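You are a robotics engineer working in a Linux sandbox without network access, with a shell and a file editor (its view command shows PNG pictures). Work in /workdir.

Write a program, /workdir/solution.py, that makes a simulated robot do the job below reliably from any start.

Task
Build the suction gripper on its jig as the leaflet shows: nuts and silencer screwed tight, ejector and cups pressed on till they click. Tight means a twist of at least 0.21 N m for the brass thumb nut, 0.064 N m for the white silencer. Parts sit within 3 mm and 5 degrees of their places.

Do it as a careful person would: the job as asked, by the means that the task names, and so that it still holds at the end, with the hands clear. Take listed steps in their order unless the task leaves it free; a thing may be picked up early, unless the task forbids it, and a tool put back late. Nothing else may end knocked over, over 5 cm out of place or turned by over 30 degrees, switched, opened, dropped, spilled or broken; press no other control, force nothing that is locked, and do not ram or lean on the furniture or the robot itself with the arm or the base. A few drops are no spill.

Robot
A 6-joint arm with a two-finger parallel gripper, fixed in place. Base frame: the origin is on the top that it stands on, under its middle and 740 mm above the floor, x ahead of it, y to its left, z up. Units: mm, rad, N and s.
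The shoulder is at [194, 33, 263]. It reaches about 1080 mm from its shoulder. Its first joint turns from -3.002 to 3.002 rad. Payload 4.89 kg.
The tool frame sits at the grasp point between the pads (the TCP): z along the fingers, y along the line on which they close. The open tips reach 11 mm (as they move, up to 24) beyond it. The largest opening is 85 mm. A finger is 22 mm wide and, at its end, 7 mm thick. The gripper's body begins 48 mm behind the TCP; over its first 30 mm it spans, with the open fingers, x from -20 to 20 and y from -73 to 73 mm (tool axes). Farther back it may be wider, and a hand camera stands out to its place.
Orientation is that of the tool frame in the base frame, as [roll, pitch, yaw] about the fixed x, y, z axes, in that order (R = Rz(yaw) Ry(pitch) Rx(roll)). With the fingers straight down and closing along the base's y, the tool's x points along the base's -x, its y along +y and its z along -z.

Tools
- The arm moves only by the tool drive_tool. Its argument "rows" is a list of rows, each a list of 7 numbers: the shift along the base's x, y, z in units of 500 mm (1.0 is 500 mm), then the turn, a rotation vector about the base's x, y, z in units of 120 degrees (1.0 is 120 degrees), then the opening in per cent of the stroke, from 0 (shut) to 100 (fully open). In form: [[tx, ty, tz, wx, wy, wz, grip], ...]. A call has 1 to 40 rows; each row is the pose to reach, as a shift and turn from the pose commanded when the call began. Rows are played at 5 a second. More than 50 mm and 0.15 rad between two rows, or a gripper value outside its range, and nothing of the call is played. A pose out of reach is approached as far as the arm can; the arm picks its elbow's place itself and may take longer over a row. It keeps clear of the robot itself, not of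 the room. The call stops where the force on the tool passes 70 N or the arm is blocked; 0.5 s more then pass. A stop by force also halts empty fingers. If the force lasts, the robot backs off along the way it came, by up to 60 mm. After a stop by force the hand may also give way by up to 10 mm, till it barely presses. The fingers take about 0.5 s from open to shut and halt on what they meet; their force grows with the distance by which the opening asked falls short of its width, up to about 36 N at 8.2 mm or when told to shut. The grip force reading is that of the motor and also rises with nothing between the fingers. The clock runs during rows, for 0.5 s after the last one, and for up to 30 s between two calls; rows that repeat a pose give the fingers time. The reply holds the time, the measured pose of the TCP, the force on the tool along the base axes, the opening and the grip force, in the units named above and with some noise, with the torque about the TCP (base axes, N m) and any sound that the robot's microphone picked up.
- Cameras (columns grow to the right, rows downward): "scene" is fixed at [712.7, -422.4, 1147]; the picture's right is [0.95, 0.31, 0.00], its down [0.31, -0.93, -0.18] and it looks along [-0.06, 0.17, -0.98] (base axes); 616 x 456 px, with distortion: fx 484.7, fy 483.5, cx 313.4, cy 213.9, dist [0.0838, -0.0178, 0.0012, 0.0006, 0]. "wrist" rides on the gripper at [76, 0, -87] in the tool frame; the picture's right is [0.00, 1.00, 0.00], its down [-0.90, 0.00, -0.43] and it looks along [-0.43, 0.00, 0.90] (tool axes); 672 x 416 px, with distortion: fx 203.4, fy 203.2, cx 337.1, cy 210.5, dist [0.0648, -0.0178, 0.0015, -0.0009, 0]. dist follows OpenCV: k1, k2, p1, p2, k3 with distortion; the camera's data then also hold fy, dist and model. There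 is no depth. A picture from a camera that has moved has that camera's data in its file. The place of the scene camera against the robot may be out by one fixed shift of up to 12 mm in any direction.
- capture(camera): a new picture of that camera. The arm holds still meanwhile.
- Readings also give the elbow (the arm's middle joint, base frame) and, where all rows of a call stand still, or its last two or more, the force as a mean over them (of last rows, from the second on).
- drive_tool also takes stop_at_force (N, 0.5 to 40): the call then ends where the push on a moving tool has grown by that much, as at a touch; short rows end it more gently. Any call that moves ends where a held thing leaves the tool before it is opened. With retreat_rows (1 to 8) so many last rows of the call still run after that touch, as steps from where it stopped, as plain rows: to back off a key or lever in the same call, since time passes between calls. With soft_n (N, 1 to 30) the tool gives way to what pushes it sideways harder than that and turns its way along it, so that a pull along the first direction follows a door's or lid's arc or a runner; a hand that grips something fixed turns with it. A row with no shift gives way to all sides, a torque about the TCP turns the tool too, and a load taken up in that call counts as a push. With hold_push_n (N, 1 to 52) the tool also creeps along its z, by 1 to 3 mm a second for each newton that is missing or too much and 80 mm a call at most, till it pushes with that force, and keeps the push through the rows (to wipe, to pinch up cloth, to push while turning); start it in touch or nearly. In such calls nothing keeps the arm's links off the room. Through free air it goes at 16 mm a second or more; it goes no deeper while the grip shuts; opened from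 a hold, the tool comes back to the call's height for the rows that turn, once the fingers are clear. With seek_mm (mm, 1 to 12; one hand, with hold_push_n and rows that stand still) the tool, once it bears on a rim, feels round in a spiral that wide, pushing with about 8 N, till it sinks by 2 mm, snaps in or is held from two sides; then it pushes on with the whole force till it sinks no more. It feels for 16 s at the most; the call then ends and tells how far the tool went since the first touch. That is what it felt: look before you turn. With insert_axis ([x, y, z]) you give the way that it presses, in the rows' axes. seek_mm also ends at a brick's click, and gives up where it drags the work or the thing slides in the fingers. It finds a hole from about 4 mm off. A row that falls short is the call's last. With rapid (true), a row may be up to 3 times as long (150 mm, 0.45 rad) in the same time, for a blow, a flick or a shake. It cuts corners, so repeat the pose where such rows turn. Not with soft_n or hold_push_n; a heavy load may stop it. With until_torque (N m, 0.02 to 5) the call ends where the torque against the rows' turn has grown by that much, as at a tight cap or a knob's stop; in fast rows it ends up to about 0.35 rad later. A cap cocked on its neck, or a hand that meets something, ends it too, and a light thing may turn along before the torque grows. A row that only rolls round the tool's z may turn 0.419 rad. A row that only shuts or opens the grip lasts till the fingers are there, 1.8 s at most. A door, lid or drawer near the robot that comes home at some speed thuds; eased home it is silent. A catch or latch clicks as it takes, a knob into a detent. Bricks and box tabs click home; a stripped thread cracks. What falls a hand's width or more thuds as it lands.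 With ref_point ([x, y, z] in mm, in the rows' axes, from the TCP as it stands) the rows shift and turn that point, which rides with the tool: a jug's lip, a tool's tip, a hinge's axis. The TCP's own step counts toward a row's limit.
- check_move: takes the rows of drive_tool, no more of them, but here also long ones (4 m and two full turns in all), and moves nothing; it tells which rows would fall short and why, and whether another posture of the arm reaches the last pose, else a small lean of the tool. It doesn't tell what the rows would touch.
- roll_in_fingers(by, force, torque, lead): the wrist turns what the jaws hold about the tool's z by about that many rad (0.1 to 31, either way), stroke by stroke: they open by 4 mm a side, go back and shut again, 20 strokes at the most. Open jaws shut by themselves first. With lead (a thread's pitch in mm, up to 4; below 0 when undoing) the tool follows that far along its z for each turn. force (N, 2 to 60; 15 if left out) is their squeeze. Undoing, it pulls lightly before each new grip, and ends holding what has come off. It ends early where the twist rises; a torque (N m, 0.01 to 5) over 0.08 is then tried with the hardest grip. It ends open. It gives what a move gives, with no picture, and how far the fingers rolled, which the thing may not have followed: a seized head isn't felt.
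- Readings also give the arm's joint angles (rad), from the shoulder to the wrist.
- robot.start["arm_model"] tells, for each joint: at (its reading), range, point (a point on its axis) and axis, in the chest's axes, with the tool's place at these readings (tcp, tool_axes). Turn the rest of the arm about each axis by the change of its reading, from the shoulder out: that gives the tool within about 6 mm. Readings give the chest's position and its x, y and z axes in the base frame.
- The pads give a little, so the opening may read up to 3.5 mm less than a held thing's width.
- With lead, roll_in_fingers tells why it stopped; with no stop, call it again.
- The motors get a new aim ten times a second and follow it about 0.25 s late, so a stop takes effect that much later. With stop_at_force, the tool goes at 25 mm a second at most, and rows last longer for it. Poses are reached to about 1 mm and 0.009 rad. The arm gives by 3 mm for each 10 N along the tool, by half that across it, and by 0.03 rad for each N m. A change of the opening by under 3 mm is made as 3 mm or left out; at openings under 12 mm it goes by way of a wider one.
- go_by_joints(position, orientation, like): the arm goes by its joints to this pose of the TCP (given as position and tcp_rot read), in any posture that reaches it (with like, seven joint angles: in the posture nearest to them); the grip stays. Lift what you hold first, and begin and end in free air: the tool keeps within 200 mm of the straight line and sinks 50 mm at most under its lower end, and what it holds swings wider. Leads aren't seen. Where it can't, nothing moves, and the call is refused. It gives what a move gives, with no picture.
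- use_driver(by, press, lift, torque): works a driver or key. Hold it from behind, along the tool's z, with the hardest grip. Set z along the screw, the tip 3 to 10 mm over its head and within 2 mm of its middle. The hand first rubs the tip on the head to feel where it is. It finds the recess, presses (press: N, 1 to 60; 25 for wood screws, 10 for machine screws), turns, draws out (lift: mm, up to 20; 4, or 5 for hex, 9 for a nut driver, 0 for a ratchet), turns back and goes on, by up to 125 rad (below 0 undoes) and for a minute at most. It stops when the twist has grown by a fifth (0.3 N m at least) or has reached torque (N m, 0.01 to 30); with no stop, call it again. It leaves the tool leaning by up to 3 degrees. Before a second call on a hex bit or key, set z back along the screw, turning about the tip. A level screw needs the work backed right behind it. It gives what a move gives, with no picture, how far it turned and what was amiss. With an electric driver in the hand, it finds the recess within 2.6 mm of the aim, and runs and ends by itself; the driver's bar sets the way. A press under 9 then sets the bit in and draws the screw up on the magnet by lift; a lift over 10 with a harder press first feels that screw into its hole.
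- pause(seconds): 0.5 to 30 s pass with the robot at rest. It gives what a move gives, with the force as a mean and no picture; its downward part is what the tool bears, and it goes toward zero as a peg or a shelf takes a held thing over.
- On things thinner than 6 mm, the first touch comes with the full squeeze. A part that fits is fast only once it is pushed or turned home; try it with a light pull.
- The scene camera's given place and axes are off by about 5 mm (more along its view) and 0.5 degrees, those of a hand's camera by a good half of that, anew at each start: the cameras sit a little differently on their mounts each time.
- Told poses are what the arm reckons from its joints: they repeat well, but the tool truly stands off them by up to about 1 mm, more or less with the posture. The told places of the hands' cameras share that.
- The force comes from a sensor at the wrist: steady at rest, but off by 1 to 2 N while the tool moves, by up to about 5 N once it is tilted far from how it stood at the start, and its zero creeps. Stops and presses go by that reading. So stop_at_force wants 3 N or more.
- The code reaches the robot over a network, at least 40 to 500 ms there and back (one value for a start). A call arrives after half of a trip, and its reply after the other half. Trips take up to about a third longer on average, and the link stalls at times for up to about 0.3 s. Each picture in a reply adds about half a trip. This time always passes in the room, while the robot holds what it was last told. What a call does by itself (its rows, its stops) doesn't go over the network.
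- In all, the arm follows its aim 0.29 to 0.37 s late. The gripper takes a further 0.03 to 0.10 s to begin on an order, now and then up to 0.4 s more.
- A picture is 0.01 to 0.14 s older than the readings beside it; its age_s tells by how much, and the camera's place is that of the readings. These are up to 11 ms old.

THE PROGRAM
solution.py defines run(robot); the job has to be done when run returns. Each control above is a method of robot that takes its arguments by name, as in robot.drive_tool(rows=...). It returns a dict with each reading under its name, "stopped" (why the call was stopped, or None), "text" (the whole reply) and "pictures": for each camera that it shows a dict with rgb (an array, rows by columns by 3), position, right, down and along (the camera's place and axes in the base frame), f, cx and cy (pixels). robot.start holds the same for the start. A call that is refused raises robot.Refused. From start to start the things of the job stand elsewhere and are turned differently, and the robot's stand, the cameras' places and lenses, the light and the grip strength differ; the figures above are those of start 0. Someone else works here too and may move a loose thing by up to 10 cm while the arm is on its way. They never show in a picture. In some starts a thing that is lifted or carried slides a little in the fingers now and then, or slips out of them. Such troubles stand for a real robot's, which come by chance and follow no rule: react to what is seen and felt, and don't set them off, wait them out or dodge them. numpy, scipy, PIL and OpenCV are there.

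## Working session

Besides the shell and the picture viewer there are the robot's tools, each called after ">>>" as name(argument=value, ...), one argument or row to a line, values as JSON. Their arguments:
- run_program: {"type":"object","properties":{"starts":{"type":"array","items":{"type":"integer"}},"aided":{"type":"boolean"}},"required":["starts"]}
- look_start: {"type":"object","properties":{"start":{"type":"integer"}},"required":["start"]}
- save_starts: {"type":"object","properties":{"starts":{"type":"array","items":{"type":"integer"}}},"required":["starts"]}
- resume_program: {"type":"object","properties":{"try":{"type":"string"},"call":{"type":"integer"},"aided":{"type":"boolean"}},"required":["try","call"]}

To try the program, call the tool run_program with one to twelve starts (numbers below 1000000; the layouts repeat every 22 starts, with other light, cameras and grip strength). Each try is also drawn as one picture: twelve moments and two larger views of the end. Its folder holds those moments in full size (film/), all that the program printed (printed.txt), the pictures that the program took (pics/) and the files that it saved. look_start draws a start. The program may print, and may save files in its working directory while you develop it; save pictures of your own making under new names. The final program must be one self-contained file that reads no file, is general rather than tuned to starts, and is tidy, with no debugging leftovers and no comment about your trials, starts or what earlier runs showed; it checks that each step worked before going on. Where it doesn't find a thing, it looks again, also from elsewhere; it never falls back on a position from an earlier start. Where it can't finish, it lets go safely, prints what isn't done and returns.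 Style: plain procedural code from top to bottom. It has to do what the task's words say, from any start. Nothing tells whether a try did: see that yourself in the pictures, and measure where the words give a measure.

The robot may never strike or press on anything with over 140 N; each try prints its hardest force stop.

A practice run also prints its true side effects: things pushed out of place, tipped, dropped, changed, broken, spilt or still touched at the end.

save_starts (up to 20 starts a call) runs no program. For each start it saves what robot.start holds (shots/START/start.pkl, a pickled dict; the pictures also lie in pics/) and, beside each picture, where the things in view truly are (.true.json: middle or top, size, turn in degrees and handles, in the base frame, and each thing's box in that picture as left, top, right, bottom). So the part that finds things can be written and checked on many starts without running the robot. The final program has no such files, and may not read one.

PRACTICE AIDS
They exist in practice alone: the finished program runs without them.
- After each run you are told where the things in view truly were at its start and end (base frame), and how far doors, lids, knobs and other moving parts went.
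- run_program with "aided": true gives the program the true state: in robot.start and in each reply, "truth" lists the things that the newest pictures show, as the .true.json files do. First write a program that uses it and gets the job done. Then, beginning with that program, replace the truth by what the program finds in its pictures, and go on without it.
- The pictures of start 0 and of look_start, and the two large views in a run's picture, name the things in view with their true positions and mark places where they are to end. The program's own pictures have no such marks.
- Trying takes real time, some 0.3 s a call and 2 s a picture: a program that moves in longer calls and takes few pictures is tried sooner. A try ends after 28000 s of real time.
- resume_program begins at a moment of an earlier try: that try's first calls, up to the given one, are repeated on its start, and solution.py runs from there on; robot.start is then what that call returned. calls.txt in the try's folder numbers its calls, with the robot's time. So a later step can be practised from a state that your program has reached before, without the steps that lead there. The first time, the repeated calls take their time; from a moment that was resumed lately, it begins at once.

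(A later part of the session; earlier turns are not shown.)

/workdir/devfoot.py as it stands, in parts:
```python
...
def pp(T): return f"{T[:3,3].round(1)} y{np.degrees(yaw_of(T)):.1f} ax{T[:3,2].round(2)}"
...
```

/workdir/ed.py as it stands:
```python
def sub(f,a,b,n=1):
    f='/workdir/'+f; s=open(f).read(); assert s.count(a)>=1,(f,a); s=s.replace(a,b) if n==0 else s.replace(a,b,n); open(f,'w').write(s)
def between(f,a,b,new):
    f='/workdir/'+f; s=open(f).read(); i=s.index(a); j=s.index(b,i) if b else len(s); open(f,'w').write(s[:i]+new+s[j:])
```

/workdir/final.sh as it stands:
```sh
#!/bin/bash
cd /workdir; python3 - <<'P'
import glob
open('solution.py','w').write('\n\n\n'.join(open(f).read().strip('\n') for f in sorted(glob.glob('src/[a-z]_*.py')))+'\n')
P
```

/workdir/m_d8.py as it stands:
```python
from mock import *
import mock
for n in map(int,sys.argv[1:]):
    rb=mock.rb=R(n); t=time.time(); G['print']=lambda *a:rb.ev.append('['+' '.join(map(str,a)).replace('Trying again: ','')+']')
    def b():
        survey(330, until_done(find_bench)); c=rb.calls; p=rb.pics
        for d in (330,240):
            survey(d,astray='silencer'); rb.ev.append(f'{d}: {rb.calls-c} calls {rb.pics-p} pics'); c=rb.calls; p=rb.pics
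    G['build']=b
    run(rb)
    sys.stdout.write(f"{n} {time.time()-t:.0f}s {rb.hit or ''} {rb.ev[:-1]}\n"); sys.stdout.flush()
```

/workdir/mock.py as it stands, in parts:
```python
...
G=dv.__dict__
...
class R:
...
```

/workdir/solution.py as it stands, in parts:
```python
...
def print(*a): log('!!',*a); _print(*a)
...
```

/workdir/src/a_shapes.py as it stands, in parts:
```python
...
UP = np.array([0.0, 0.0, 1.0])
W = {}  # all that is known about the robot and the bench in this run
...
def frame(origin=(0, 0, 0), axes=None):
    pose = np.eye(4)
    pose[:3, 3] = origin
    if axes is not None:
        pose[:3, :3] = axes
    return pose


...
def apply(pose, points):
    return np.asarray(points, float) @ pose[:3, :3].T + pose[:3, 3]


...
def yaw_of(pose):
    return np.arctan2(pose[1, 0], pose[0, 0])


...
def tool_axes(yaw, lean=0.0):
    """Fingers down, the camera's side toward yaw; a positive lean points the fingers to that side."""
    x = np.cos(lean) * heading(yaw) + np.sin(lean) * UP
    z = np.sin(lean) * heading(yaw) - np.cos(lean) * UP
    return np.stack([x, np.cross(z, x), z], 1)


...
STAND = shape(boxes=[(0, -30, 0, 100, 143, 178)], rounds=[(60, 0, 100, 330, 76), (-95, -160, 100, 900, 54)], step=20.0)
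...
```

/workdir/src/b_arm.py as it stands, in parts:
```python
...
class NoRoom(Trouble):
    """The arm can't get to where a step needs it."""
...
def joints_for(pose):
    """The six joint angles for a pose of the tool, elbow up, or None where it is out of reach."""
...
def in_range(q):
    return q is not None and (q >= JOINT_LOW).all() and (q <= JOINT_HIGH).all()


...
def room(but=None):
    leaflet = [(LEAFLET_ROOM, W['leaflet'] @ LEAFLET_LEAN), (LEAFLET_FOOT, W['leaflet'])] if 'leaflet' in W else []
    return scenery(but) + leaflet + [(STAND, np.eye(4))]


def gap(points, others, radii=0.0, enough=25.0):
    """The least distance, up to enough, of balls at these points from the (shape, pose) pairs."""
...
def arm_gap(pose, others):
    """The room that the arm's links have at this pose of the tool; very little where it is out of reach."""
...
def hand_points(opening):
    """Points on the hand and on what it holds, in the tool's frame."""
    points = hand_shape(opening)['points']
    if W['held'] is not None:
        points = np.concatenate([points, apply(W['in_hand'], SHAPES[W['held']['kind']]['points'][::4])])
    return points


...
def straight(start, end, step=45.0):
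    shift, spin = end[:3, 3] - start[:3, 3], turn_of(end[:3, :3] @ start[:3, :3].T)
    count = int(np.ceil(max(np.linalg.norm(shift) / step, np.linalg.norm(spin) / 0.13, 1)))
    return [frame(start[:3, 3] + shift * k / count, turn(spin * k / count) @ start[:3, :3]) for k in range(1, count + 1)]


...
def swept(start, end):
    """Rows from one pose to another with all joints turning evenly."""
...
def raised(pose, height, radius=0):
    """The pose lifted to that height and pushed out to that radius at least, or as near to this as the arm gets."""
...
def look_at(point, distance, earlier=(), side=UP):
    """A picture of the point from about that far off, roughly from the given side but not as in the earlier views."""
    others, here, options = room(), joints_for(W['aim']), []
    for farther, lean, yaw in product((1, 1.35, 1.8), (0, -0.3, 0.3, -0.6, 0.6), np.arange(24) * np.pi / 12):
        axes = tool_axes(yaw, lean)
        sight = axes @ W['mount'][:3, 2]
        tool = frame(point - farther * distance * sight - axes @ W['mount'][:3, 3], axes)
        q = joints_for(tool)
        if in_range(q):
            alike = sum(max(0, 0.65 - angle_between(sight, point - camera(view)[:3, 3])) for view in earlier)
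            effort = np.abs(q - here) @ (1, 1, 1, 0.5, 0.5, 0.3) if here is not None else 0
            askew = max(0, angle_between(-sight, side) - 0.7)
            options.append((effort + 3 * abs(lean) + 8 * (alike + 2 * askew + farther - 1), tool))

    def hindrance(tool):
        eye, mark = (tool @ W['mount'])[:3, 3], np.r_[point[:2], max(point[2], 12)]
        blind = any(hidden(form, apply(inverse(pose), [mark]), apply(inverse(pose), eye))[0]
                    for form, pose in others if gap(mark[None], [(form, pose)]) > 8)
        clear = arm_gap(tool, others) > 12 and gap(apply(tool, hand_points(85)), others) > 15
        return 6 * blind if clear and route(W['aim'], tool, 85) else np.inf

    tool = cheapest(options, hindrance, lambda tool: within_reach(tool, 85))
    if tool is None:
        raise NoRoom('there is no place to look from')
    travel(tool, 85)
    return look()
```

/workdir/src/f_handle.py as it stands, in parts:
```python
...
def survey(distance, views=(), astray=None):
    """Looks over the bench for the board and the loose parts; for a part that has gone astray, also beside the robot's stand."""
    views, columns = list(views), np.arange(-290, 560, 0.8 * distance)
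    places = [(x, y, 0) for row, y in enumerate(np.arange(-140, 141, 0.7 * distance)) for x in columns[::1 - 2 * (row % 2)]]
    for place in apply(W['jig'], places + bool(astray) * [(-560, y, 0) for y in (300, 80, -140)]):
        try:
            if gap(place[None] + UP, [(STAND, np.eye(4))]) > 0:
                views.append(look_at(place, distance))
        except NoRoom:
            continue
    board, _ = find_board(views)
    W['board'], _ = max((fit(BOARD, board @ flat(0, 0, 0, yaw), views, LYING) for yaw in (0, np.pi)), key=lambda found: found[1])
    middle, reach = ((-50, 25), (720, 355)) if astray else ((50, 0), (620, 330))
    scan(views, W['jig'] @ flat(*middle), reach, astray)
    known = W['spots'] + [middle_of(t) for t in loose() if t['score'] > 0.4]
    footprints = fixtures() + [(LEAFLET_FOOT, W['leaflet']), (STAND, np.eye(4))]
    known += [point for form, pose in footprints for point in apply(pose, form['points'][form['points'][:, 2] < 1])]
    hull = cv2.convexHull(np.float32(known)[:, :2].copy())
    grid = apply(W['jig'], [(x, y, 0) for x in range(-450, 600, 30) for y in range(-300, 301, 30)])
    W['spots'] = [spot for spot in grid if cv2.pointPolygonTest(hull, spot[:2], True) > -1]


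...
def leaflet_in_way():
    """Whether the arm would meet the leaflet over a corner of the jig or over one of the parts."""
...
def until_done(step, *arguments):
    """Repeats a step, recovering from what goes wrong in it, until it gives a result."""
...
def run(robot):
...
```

```bash
cd /workdir; cat a.txt | tail -3; pkill -f m_d8.py; cat > m_d9.py <<'P'
from mock import *
import mock, signal
_la=G['look_at']; _rt=G['route']; cnt=[0,0]
def rt(*a):
    r=_rt(*a); cnt[0]+=1; cnt[1]+=r is None
    if cnt[1]>12: raise NoRoom('cut')
    return r
def la(p,d,*a):
    t=time.time(); cnt[:]=0,0; q=joints_for(W['aim'])
    try: return _la(p,d,*a)
    finally: 
        if ON: sys.stdout.write(f"  look {p.round()} d{d} {time.time()-t:.1f}s routes {cnt} from q {q} -> {W['aim'][:3,3].round()} {joints_for(W['aim'])}\n"); sys.stdout.flush()
G.update(look_at=la,route=rt)
for n in map(int,sys.argv[1:]):
    rb=mock.rb=R(n); t=time.time(); G['print']=lambda *a:rb.ev.append('['+' '.join(map(str,a)).replace('Trying again: ','')+']'); ON=False
    def b():
        global ON
        survey(330, until_done(find_bench)); c=rb.calls; p=rb.pics; ON=True
        for d in (330,240):
            survey(d,astray='silencer'); rb.ev.append(f'{d}: {rb.calls-c} calls {rb.pics-p} pics'); c=rb.calls; p=rb.pics
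    G['build']=b
    run(rb)
    sys.stdout.write(f"{n} {time.time()-t:.0f}s {rb.hit or ''} {rb.ev[:-1]}\n"); sys.stdout.flush()
P
timeout 100 python3 m_d9.py 20 > a.txt 2>&1 & timeout 100 python3 m_d9.py 12 > mock_a.txt 2>&1; wait; cat a.txt mock_a.txt | cut -c1-200; grep -n "def cheapest" -A22 src/*.py; grep -n "def swept" -A22 src/b_arm.py;  grep -n "def raised" -A12 src/b_arm.py
```

```text
12 122s  ['330: 20 calls 10 pics', '240: 27 calls 11 pics']
15 5s  ['330: 19 calls 9 pics', '240: 22 calls 11 pics']
19 5s  ['330: 20 calls 10 pics', '240: 25 calls 12 pics']
  look [ 432. -276.    0.] d330 17.9s routes [13, 13] from q [-0.01  0.03  2.18  2.21  1.57  2.09] -> [488. 131. 211.] [-0.01  0.03  2.18  2.21  1.57  2.09]
  look [618. -89.   0.] d330 0.2s routes [2, 0] from q [-0.01  0.03  2.18  2.21  1.57  2.09] -> [556.  19. 182.] [-0.12  0.19  2.2   2.57  1.81  0.91]
  look [805.  97.   0.] d330 0.1s routes [2, 0] from q [-0.12  0.19  2.2   2.57  1.81  0.91] -> [748. 130. 211.] [-0.01  0.58  1.43  2.01  1.57  0.52]
  look [992. 284.   0.] d330 0.1s routes [2, 0] from q [-0.01  0.58  1.43  2.01  1.57  0.52] -> [871. 251. 182.] [ 0.13  0.83  1.17  2.3   1.53 -0.13]
  look [828. 447.   0.] d330 0.1s routes [2, 0] from q [ 0.13  0.83  1.17  2.3   1.53 -0.13] -> [771. 414. 211.] [ 0.36  0.88  0.89  1.78  1.57 -0.16]
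  look [642. 261.   0.] d330 0.3s routes [2, 0] from q [ 0.36  0.88  0.89  1.78  1.57 -0.16] -> [658. 324. 211.] [0.3  0.54 1.5  2.04 1.57 2.13]
  look [455.  74.   0.] d330 0.1s routes [2, 0] from q [0.3  0.54 1.5  2.04 1.57 2.13] -> [488. 131. 211.] [-0.01  0.03  2.18  2.21  1.57  2.09]
  look [ 268. -113.    0.] d330 15.7s routes [13, 13] from q [-0.01  0.03  2.18  2.21  1.57  2.09] -> [488. 131. 211.] [-0.01  0.03  2.18  2.21  1.57  2.09]
  look [  85. -311.    0.] d330 13.7s routes [13, 13] from q [-0.01  0.03  2.18  2.21  1.57  2.09] -> [488. 131. 211.] [-0.01  0.03  2.18  2.21  1.57  2.09]
  look [ 241. -467.    0.] d330 13.4s routes [13, 13] from q [-0.01  0.03  2.18  2.21  1.57  2.09] -> [488. 131. 211.] [-0.01  0.03  2.18  2.21  1.57  2.09]
  look [ 160. -450.    0.] d330 0.5s routes [2, 0] from q [-0.94 -0.22  2.49  2.16  1.85  1.96] -> [ 282. -328.  137.] [-0.97  0.24  2.45  2.81  2.16  1.34]
  look [ 424. -450.    0.] d330 0.2s routes [2, 0] from q [-0.97  0.24  2.45  2.81  2.16  1.34] -> [ 424. -325.  182.] [-0.92  0.16  2.26  2.66  1.75  0.63]
  look [ 688. -450.    0.] d330 0.1s routes [2, 0] from q [-0.92  0.16  2.26  2.66  1.75  0.63] -> [ 656. -393.  211.] [-0.77  0.61  1.38  1.99  1.57  0.27]
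  look [ 952. -450.    0.] d330 0.1s routes [2, 0] from q [-0.77  0.61  1.38  1.99  1.57  0.27] -> [ 844. -387.  182.] [-0.62  0.9   1.05  2.25  1.54 -0.09]
  look [ 952. -219.    0.] d330 0.1s routes [2, 0] from q [-0.62  0.9   1.05  2.25  1.54 -0.09] -> [ 889. -202.  211.] [-0.4   0.98  0.71  1.69  1.57 -0.13]
  look [ 688. -219.    0.] d330 0.3s routes [2, 0] from q [-0.4   0.98  0.71  1.69  1.57 -0.13] -> [ 745. -187.  211.] [-0.46  0.6   1.4   1.99  1.57  2.16]
  look [ 424. -219.    0.] d330 0.1s routes [2, 0] from q [-0.46  0.6   1.4   1.99  1.57  2.16] -> [ 487. -202.  211.] [-0.73  0.09  2.12  2.21  1.57  2.15]
  look [ 160. -219.    0.] d330 0.1s routes [2, 0] from q [-0.73  0.09  2.12  2.21  1.57  2.15] -> [ 280. -187.  182.] [-0.94 -0.22  2.49  2.16  1.85  1.96]
  look [-110. -230.    0.] d330 12.3s routes [10, 2] from q [-0.94 -0.22  2.49  2.16  1.85  1.96] -> [ 291. -231.  270.] [-0.87 -0.07  2.11  1.63  2.02  2.36]
  look [-110. -450.    0.] d330 13.7s routes [13, 11] from q [-0.87 -0.07  2.11  1.63  2.02  2.36] -> [ 237. -250.  270.] [-0.95 -0.29  2.38  2.02  2.17  1.69]
  look [ 160. -450.    0.] d240 2.2s routes [4, 2] from q [-0.95 -0.29  2.38  2.02  2.17  1.69] -> [ 305. -367.  134.] [-0.98  0.32  2.24  2.51  2.17  1.66]
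  look [ 352. -450.    0.] d240 0.5s routes [2, 0] from q [-0.98  0.32  2.24  2.51  2.17  1.66] -> [ 388. -414.  122.] [-0.9   0.48  2.08  2.63  2.17 -1.71]
  look [ 544. -450.    0.] d240 0.2s routes [2, 0] from q [-0.9   0.48  2.08  2.63  2.17 -1.71] -> [ 544. -437.  131.] [-0.87  0.56  1.83  2.61  1.76 -2.46]
  look [ 736. -450.    0.] d240 0.1s routes [2, 0] from q [-0.87  0.56  1.83  2.61  1.76 -2.46] -> [ 729. -439.  131.] [-0.72  0.81  1.37  2.46  1.67 -2.83]
  look [ 928. -450.    0.] d240 0.1s routes [2, 0] from q [-0.72  0.81  1.37  2.46  1.67 -2.83] -> [ 882. -405.  205.] [-0.57  0.93  1.09  2.61  1.69 -2.96]
  look [ 928. -282.    0.] d240 0.1s routes [2, 0] from q [-0.57  0.93  1.09  2.61  1.69 -2.96] -> [ 892. -246.  122.] [-0.38  0.95  1.29  2.8   1.8  -2.8 ]
  look [ 736. -282.    0.] d240 0.1s routes [2, 0] from q [-0.38  0.95  1.29  2.8   1.8  -2.8 ] -> [ 755. -301.  129.] [-0.59  0.79  1.29  2.08  1.57 -2.94]
  look [ 544. -282.    0.] d240 0.1s routes [2, 0] from q [-0.59  0.79  1.29  2.08  1.57 -2.94] -> [ 557. -305.  129.] [-0.78  0.45  1.89  2.34  1.57 -2.88]
  look [ 352. -282.    0.] d240 0.2s routes [2, 0] from q [-0.78  0.45  1.89  2.34  1.57 -2.88] -> [ 364. -278.  131.] [-0.91  0.21  2.25  2.34  1.85 -1.15]
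  look [ 160. -282.    0.] d240 0.6s routes [2, 0] from q [-0.91  0.21  2.25  2.34  1.85 -1.15] -> [ 252. -258.   92.] [-0.95  0.27  2.45  2.49  2.13  2.  ]
  look [-110. -230.    0.] d240 8.9s routes [7, 1] from q [-0.95  0.27  2.45  2.49  2.13  2.  ] -> [-193.  -85.  134.] [ 2.61 -0.1   2.55  1.91  1.29 -2.7 ]
src/b_arm.py:107:def cheapest(options, extra, check=None):
src/b_arm.py-108-    """Of the (cost, choice) pairs, the choice with the least cost plus extra(choice) that passes the check, or None."""
src/b_arm.py-109-    queue, refusals = [(cost, True, number) for number, (cost, _) in enumerate(options)], 0
src/b_arm.py-110-    heapify(queue)
src/b_arm.py-111-    while queue and queue[0][0] < np.inf and refusals < 90:
src/b_arm.py-112-        cost, partial, number = heappop(queue)
src/b_arm.py-113-        choice = options[number][1]
src/b_arm.py-114-        if partial:
src/b_arm.py-115-            heappush(queue, (cost + extra(choice), False, number))
src/b_arm.py-116-        elif check is None or check(choice):
src/b_arm.py-117-            return choice
src/b_arm.py-118-        else:
src/b_arm.py-119-            refusals += 1
src/b_arm.py-120-    return None
src/b_arm.py-121-
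src/b_arm.py-122-
src/b_arm.py-123-# ---------------------------------------------------------------- moving
src/b_arm.py-124-
src/b_arm.py-125-def note_reply(reply):
src/b_arm.py-126-    W['reply'] = reply
src/b_arm.py-127-    W['tool'] = frame(reply['position'], Rotation.from_euler('xyz', reply['tcp_rot']).as_matrix())
src/b_arm.py-128-    W['opening'] = float(np.clip(reply['grip_width'], 0, 85))
src/b_arm.py-129-    W['heard'] += str(reply.get('heard', ''))
204:def swept(start, end):
205-    """Rows from one pose to another with all joints turning evenly."""
206-    a, b = joints_for(start), joints_for(end)
207-    fine = [arm_at(q)[0] for q in np.linspace(a, b, 3 + int(np.abs(b - a).max() / 0.015))]
208-    rows = [start]
209-    for last, pose in zip(fine, fine[1:]):
210-        step = inverse(rows[-1]) @ pose
211-        if np.linalg.norm(step[:3, 3]) > 47 or np.trace(step[:3, :3]) < 1 + 2 * np.cos(0.14):
212-            rows.append(last)
213-    return rows[1:] + [end]
214-
215-
216-def raised(pose, height, radius=0):
217-    """The pose lifted to that height and pushed out to that radius at least, or as near to this as the arm gets."""
218-    outward = (pose[:3, 3] - SHOULDER) * (1, 1, 0)
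219-    high = shifted(pose, max(0, height - pose[2, 3]) * UP + max(0, radius - np.linalg.norm(outward)) * unit(outward))
220-    for by in (0, -15, 15, -30, 30, -60, 60, -100, 100, -150):
221-        if in_range(joints_for(shifted(high, by * unit(outward)))):
222-            return shifted(high, by * unit(outward))
223-    return pose
224-
225-
226-def route(start, goal, opening):
216:def raised(pose, height, radius=0):
217-    """The pose lifted to that height and pushed out to that radius at least, or as near to this as the arm gets."""
218-    outward = (pose[:3, 3] - SHOULDER) * (1, 1, 0)
219-    high = shifted(pose, max(0, height - pose[2, 3]) * UP + max(0, radius - np.linalg.norm(outward)) * unit(outward))
220-    for by in (0, -15, 15, -30, 30, -60, 60, -100, 100, -150):
221-        if in_range(joints_for(shifted(high, by * unit(outward)))):
222-            return shifted(high, by * unit(outward))
223-    return pose
224-
225-
226-def route(start, goal, opening):
227-    """Rows that lead clear of everything known: up, across and down, as low as that can be done."""
228-    points, others, best, chosen = hand_points(opening), room(), 1.0, None
```

```bash
cd /workdir; cat > m_d10.py <<'P'
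from mock import *
import mock
n=20
rb=mock.rb=R(n)
def b():
    survey(330, until_done(find_bench))
    out=lambda *a:sys.stdout.write(' '.join(map(str,a))+'\n')
    out('leaf',pp(W['leaflet']),'in way',leaflet_in_way(),'aim',pp(W['aim']))
    start=W['aim']; points,others=hand_points(85),room()
    def space(pose):
        hand, reach = apply(pose, points), arm_gap(pose, others)
        return np.round([gap(hand, others, enough=12.0), hand[:, 2].min() - 38, reach])
    out(space(start))
    goal=frame((424,-325,182),tool_axes(yaw_of(start),0))
    for radius,height in ((0,0),(0,260),(0,400),(500,0),(500,400)):
        a, b = raised(start, height, radius), raised(goal, height, radius)
        rows= straight(start, a) + swept(a, b) + straight(b, goal)
        out(radius,height,[tuple(space(p).astype(int).tolist()) for p in rows][:14])
G['build']=b; G['tidy_up']=lambda:0
run(rb)
P
timeout 100 python3 m_d10.py; grep -n "def arm_gap" -A16 src/b_arm.py; grep -n "def room" -A8 src/*.py
```

```text
89:def arm_gap(pose, others):
90-    """The room that the arm's links have at this pose of the tool; very little where it is out of reach."""
91-    q = joints_for(pose)
92-    if not in_range(q):
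93-        return -1000.0
94-    _, centres, radii = arm_at(q)
95-    return min(gap(centres, [other for other in others if other[0] is not STAND], radii, 40.0),
96-               gap(centres[21:], [(STAND, np.eye(4))], 44.0, 40.0), (centres[:, 2] - radii).min())
97-
98-
99-def hand_points(opening):
100-    """Points on the hand and on what it holds, in the tool's frame."""
101-    points = hand_shape(opening)['points']
102-    if W['held'] is not None:
103-        points = np.concatenate([points, apply(W['in_hand'], SHAPES[W['held']['kind']]['points'][::4])])
104-    return points
105-
src/b_arm.py:73:def room(but=None):
src/b_arm.py-74-    leaflet = [(LEAFLET_ROOM, W['leaflet'] @ LEAFLET_LEAN), (LEAFLET_FOOT, W['leaflet'])] if 'leaflet' in W else []
src/b_arm.py-75-    return scenery(but) + leaflet + [(STAND, np.eye(4))]
src/b_arm.py-76-
src/b_arm.py-77-
src/b_arm.py-78-def gap(points, others, radii=0.0, enough=25.0):
src/b_arm.py-79-    """The least distance, up to enough, of balls at these points from the (shape, pose) pairs."""
src/b_arm.py-80-    radii, best = np.broadcast_to(radii, len(points)), enough
src/b_arm.py-81-    for form, pose in others:
```

```bash
cd /workdir; sed -i 's/^n=20/n=20\nimport faulthandler; faulthandler.dump_traceback_later(25,exit=True)/' m_d10.py; timeout 100 python3 m_d10.py 2>&1 | cut -c1-400 | head -30; grep -h " real " runs/05[012]*/printed.txt 2>/dev/null | head -3; grep -n "^20 " mock_b.txt fz_*.txt | cut -c1-150 | head
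```

```text
Timeout (0:00:25)!
Thread 0x00007f5c78cbf780 (most recent call first):
  File "/workdir/src/b_arm.py", line 211 in swept
  File "/workdir/src/b_arm.py", line 239 in route
  File "/workdir/src/b_arm.py", line 308 in hindrance
  File "/workdir/src/b_arm.py", line 115 in cheapest
  File "/workdir/src/b_arm.py", line 310 in look_at
  File "/workdir/src/f_handle.py", line 64 in survey
  File "/workdir/m_d10.py", line 7 in b
  File "/workdir/src/f_handle.py", line 629 in run
  File "/workdir/m_d10.py", line 21 in <module>
mock_b.txt:8:20 164s 473 311 127 2495  leaflet->[324. 227.] cup(479 T0 L0->T0 @0,210) rail(311 T0 L11->T0 @-210,31) silencer(789 T90 L34->T0 @511,120)
```

```bash
cd /workdir; sed -i 's/    survey(330, until_done(find_bench))/    until_done(find_bench)/' m_d10.py; timeout 100 python3 m_d10.py 2>&1 | cut -c1-400 | head -30
```

```text
leaf [422.21 233.53   0.  ] yaw 47.00 ax [-0. -0.  1.] in way True aim [537.43  85.32 143.27] yaw 90.00 ax [-0.   -0.3  -0.95]
[12. 91. 36.]
0 0 [(12, 91, 36), (12, 93, 26), (12, 96, 16), (12, 98, 8), (12, 102, 1), (12, 106, -4), (12, 110, -5), (12, 115, -3), (12, 120, 2), (12, 125, 10), (12, 131, 19), (12, 133, 22), (12, 133, 22)]
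0 260 [(12, 130, 36), (12, 169, 36), (12, 208, 36), (12, 206, 26), (12, 205, 16), (12, 204, 8), (12, 203, 1), (12, 203, -4), (12, 204, -5), (12, 205, -3), (12, 206, 2), (12, 208, 10), (12, 210, 19), (12, 211, 22)]
0 400 [(12, 134, 36), (12, 177, 36), (12, 220, 36), (12, 262, 36), (12, 305, 36), (12, 348, 36), (12, 346, 26), (12, 345, 16), (12, 344, 8), (12, 343, 1), (12, 343, -4), (12, 344, -5), (12, 345, -3), (12, 346, 2)]
500 0 [(12, 91, 37), (12, 93, 26), (12, 96, 16), (12, 99, 8), (12, 102, 2), (12, 106, -3), (12, 110, -5), (12, 115, -3), (12, 120, 2), (12, 125, 9), (12, 131, 19), (12, 133, 22), (12, 133, 22)]
500 400 [(12, 134, 36), (12, 177, 36), (12, 220, 36), (12, 262, 36), (12, 305, 36), (12, 348, 37), (12, 346, 26), (12, 345, 16), (12, 344, 8), (12, 343, 2), (12, 343, -3), (12, 344, -5), (12, 345, -3), (12, 346, 2)]
Not done: 1 x spine not fitted, 2 x rail not fitted, 2 x nut not fitted, 1 x ejector not fitted, 1 x silencer not fitted, 4 x sleeve not fitted, 4 x cup not fitted.
```

```bash
cd /workdir; python3 - <<'P'
from ed import sub
sub('src/f_handle.py','''    for place in apply(W['jig'], places + bool(astray) * [(-560, y, 0) for y in (300, 80, -140)]):
        try:
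            if gap(place[None] + UP, [(STAND, np.eye(4))]) > 0:
                views.append(look_at(place, distance))
''','''    if astray:
        places += [(-560, y, 0) for y in (300, 80, -140) if gap(apply(W['jig'], [(-560, y, 1)]), [(STAND, np.eye(4))]) > 0]
    for place in apply(W['jig'], places):
        try:
            views.append(look_at(place, distance))
''')
sub('src/b_arm.py','''        q = joints_for(tool)
        if in_range(q):
            alike''','''        q = joints_for(tool)
        if in_range(q) and abs(q[0]) < 2.2:  # not behind the robot, where nothing has been seen
            alike''')
P
sed -n 57,72p src/f_handle.py; sed -i 's/survey(330, until_done(find_bench)); c=rb.calls; p=rb.pics; ON=True/survey(330, until_done(find_bench)); leaflet_in_way() and make_room(); c=rb.calls; p=rb.pics; ON=True/' m_d9.py; (timeout 100 python3 m_d9.py 21 19 5 > a.txt 2>&1 &) ; timeout 100 python3 m_d9.py 12 0 > mock_a.txt 2>&1; cat a.txt mock_a.txt | grep -E "look \[ *-|look \[ *[0-9]{1,2}\.|^[0-9]" | cut -c1-200
```

```text
def survey(distance, views=(), astray=None):
    """Looks over the bench for the board and the loose parts; for a part that has gone astray, also beside the robot's stand."""
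    views, columns = list(views), np.arange(-290, 560, 0.8 * distance)
    places = [(x, y, 0) for row, y in enumerate(np.arange(-140, 141, 0.7 * distance)) for x in columns[::1 - 2 * (row % 2)]]
    if astray:
        places += [(-560, y, 0) for y in (300, 80, -140) if gap(apply(W['jig'], [(-560, y, 1)]), [(STAND, np.eye(4))]) > 0]
    for place in apply(W['jig'], places):
        try:
            views.append(look_at(place, distance))
        except NoRoom:
            continue
    board, _ = find_board(views)
    W['board'], _ = max((fit(BOARD, board @ flat(0, 0, 0, yaw), views, LYING) for yaw in (0, np.pi)), key=lambda found: found[1])
    middle, reach = ((-50, 25), (720, 355)) if astray else ((50, 0), (620, 330))
    scan(views, W['jig'] @ flat(*middle), reach, astray)
    known = W['spots'] + [middle_of(t) for t in loose() if t['score'] > 0.4]
  look [ 40. 340.   0.] d330 0.2s routes [2, 0] from q [ 0.14 -0.25  2.42  2.17  1.57  2.5 ] -> [  8. 397. 211.] [ 1.36 -0.09  2.3   2.21  1.57  2.41]
  look [ 40. 340.   0.] d240 0.2s routes [2, 0] from q [-0.22 -0.22  2.69  2.47  1.57  2.66] -> [ 34. 366. 129.] [1.27 0.02 2.49 2.51 1.57 2.58]
21 5s  ['330: 18 calls 9 pics', '240: 22 calls 11 pics']
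19 8s  ['leaflet->[320. 200.]', '330: 20 calls 10 pics', '240: 25 calls 12 pics', 'leaflet->[ 20. 200.]']
  look [-10. 240.   0.] d330 1.9s routes [2, 0] from q [-0.26 -0.06  2.23  1.59  1.72 -0.22] -> [-11. 240. 221.] [ 1.36 -0.37  2.42  1.75  1.63 -0.2 ]
  look [-110. -230.    0.] d330 0.1s routes [2, 0] from q [-1.45 -0.46  2.54  2.08  1.57  1.95] -> [  86. -283.  267.] [-1.7  -0.43  2.39  1.92  1.87  1.7 ]
  look [-110. -450.    0.] d330 0.1s routes [2, 0] from q [-1.7  -0.43  2.39  1.92  1.87  1.7 ] -> [  15. -450.  182.] [-1.81  0.13  2.23  2.44  1.86  1.32]
  look [-110. -230.    0.] d240 0.2s routes [2, 0] from q [-1.61 -0.18  2.66  2.48  1.57  1.01] -> [  77. -281.  257.] [-1.74 -0.43  2.42  1.95  1.87  1.67]
  look [-110. -450.    0.] d240 0.4s routes [2, 0] from q [-1.74 -0.43  2.42  1.95  1.87  1.67] -> [ -66. -475.  122.] [-1.83  0.45  2.02  2.3   2.15 -1.26]
12 8s  ['leaflet->[141. 171.]', '330: 22 calls 10 pics', '240: 25 calls 12 pics', 'leaflet->[  1. 171.]']
  look [ 40. 190.   0.] d330 0.3s routes [2, 0] from q [-0.74 -0.43  2.53  2.09  1.57 -2.83] -> [ 96. 222. 211.] [ 0.66 -0.28  2.4   1.53  1.49  0.11]
  look [  40. -250.    0.] d330 0.4s routes [2, 0] from q [ 0.66 -0.28  2.4   1.53  1.49  0.11] -> [ 165. -250.  182.] [-1.41 -0.3   2.57  2.22  1.87  1.74]
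  look [ 40. 190.   0.] d240 2.2s routes [2, 0] from q [-0.59 -0.09  2.54  2.26  1.8  -0.83] -> [ 34. 201. 132.] [ 1.28 -0.32  2.7   2.16  1.79 -0.79]
  look [  40. -250.    0.] d240 2.3s routes [2, 0] from q [ 1.28 -0.32  2.7   2.16  1.79 -0.79] -> [  84. -276.  122.] [-1.55  0.1   2.47  2.23  2.07 -0.94]
0 9s  ['330: 21 calls 10 pics', '240: 25 calls 12 pics']
```

```bash
cd /workdir; tail -8 a.txt | cut -c1-200; ps aux | grep m_d9 | head -2
```

```text
  look [1028. -200.    0.] d240 0.1s routes [2, 0] from q [-0.43  0.83  1.21  2.04  1.57 -0.43] -> [ 964. -199.  116.] [-0.39  1.11  0.81  2.19  1.46 -0.38]
  look [1028.  -32.    0.] d240 0.1s routes [2, 0] from q [-0.39  1.11  0.81  2.19  1.46 -0.38] -> [972. -63. 116.] [-0.27  1.1   0.81  2.12  1.36 -0.77]
  look [836. -32.   0.] d240 0.1s routes [2, 0] from q [-0.27  1.1   0.81  2.12  1.36 -0.77] -> [812. -44. 129.] [-0.24  0.78  1.3   2.08  1.57 -0.76]
  look [644. -32.   0.] d240 0.1s routes [2, 0] from q [-0.24  0.78  1.3   2.08  1.57 -0.76] -> [620. -44. 129.] [-0.32  0.42  1.95  2.37  1.57 -0.84]
  look [452. -32.   0.] d240 0.1s routes [2, 0] from q [-0.32  0.42  1.95  2.37  1.57 -0.84] -> [426. -38. 129.] [-0.48  0.03  2.48  2.51  1.57 -0.74]
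  look [260. -32.   0.] d240 0.1s routes [2, 0] from q [-0.48  0.03  2.48  2.51  1.57 -0.74] -> [272. -28. 131.] [-0.53 -0.28  2.67  2.18  1.78 -0.77]
  look [-10. 240.   0.] d240 2.3s routes [2, 0] from q [-0.53 -0.28  2.67  2.18  1.78 -0.77] -> [ 10. 258. 129.] [ 1.23 -0.31  2.74  2.43  1.57 -2.7 ]
5 11s  ['330: 19 calls 9 pics', '240: 24 calls 11 pics']
agent    17810  0.0  0.0   4320  2648 ?        S    21:39   0:00 grep m_d9
```

```bash
cd /workdir; ./final.sh; python3 -c "import solution; print('ok')"; wc -l solution.py; cp solution.py sol_v054.py; rm -rf src_old12; cp -r src src_old12; grep -c "pickle\|open(" solution.py
```

```text
ok
1930 solution.py
0
```

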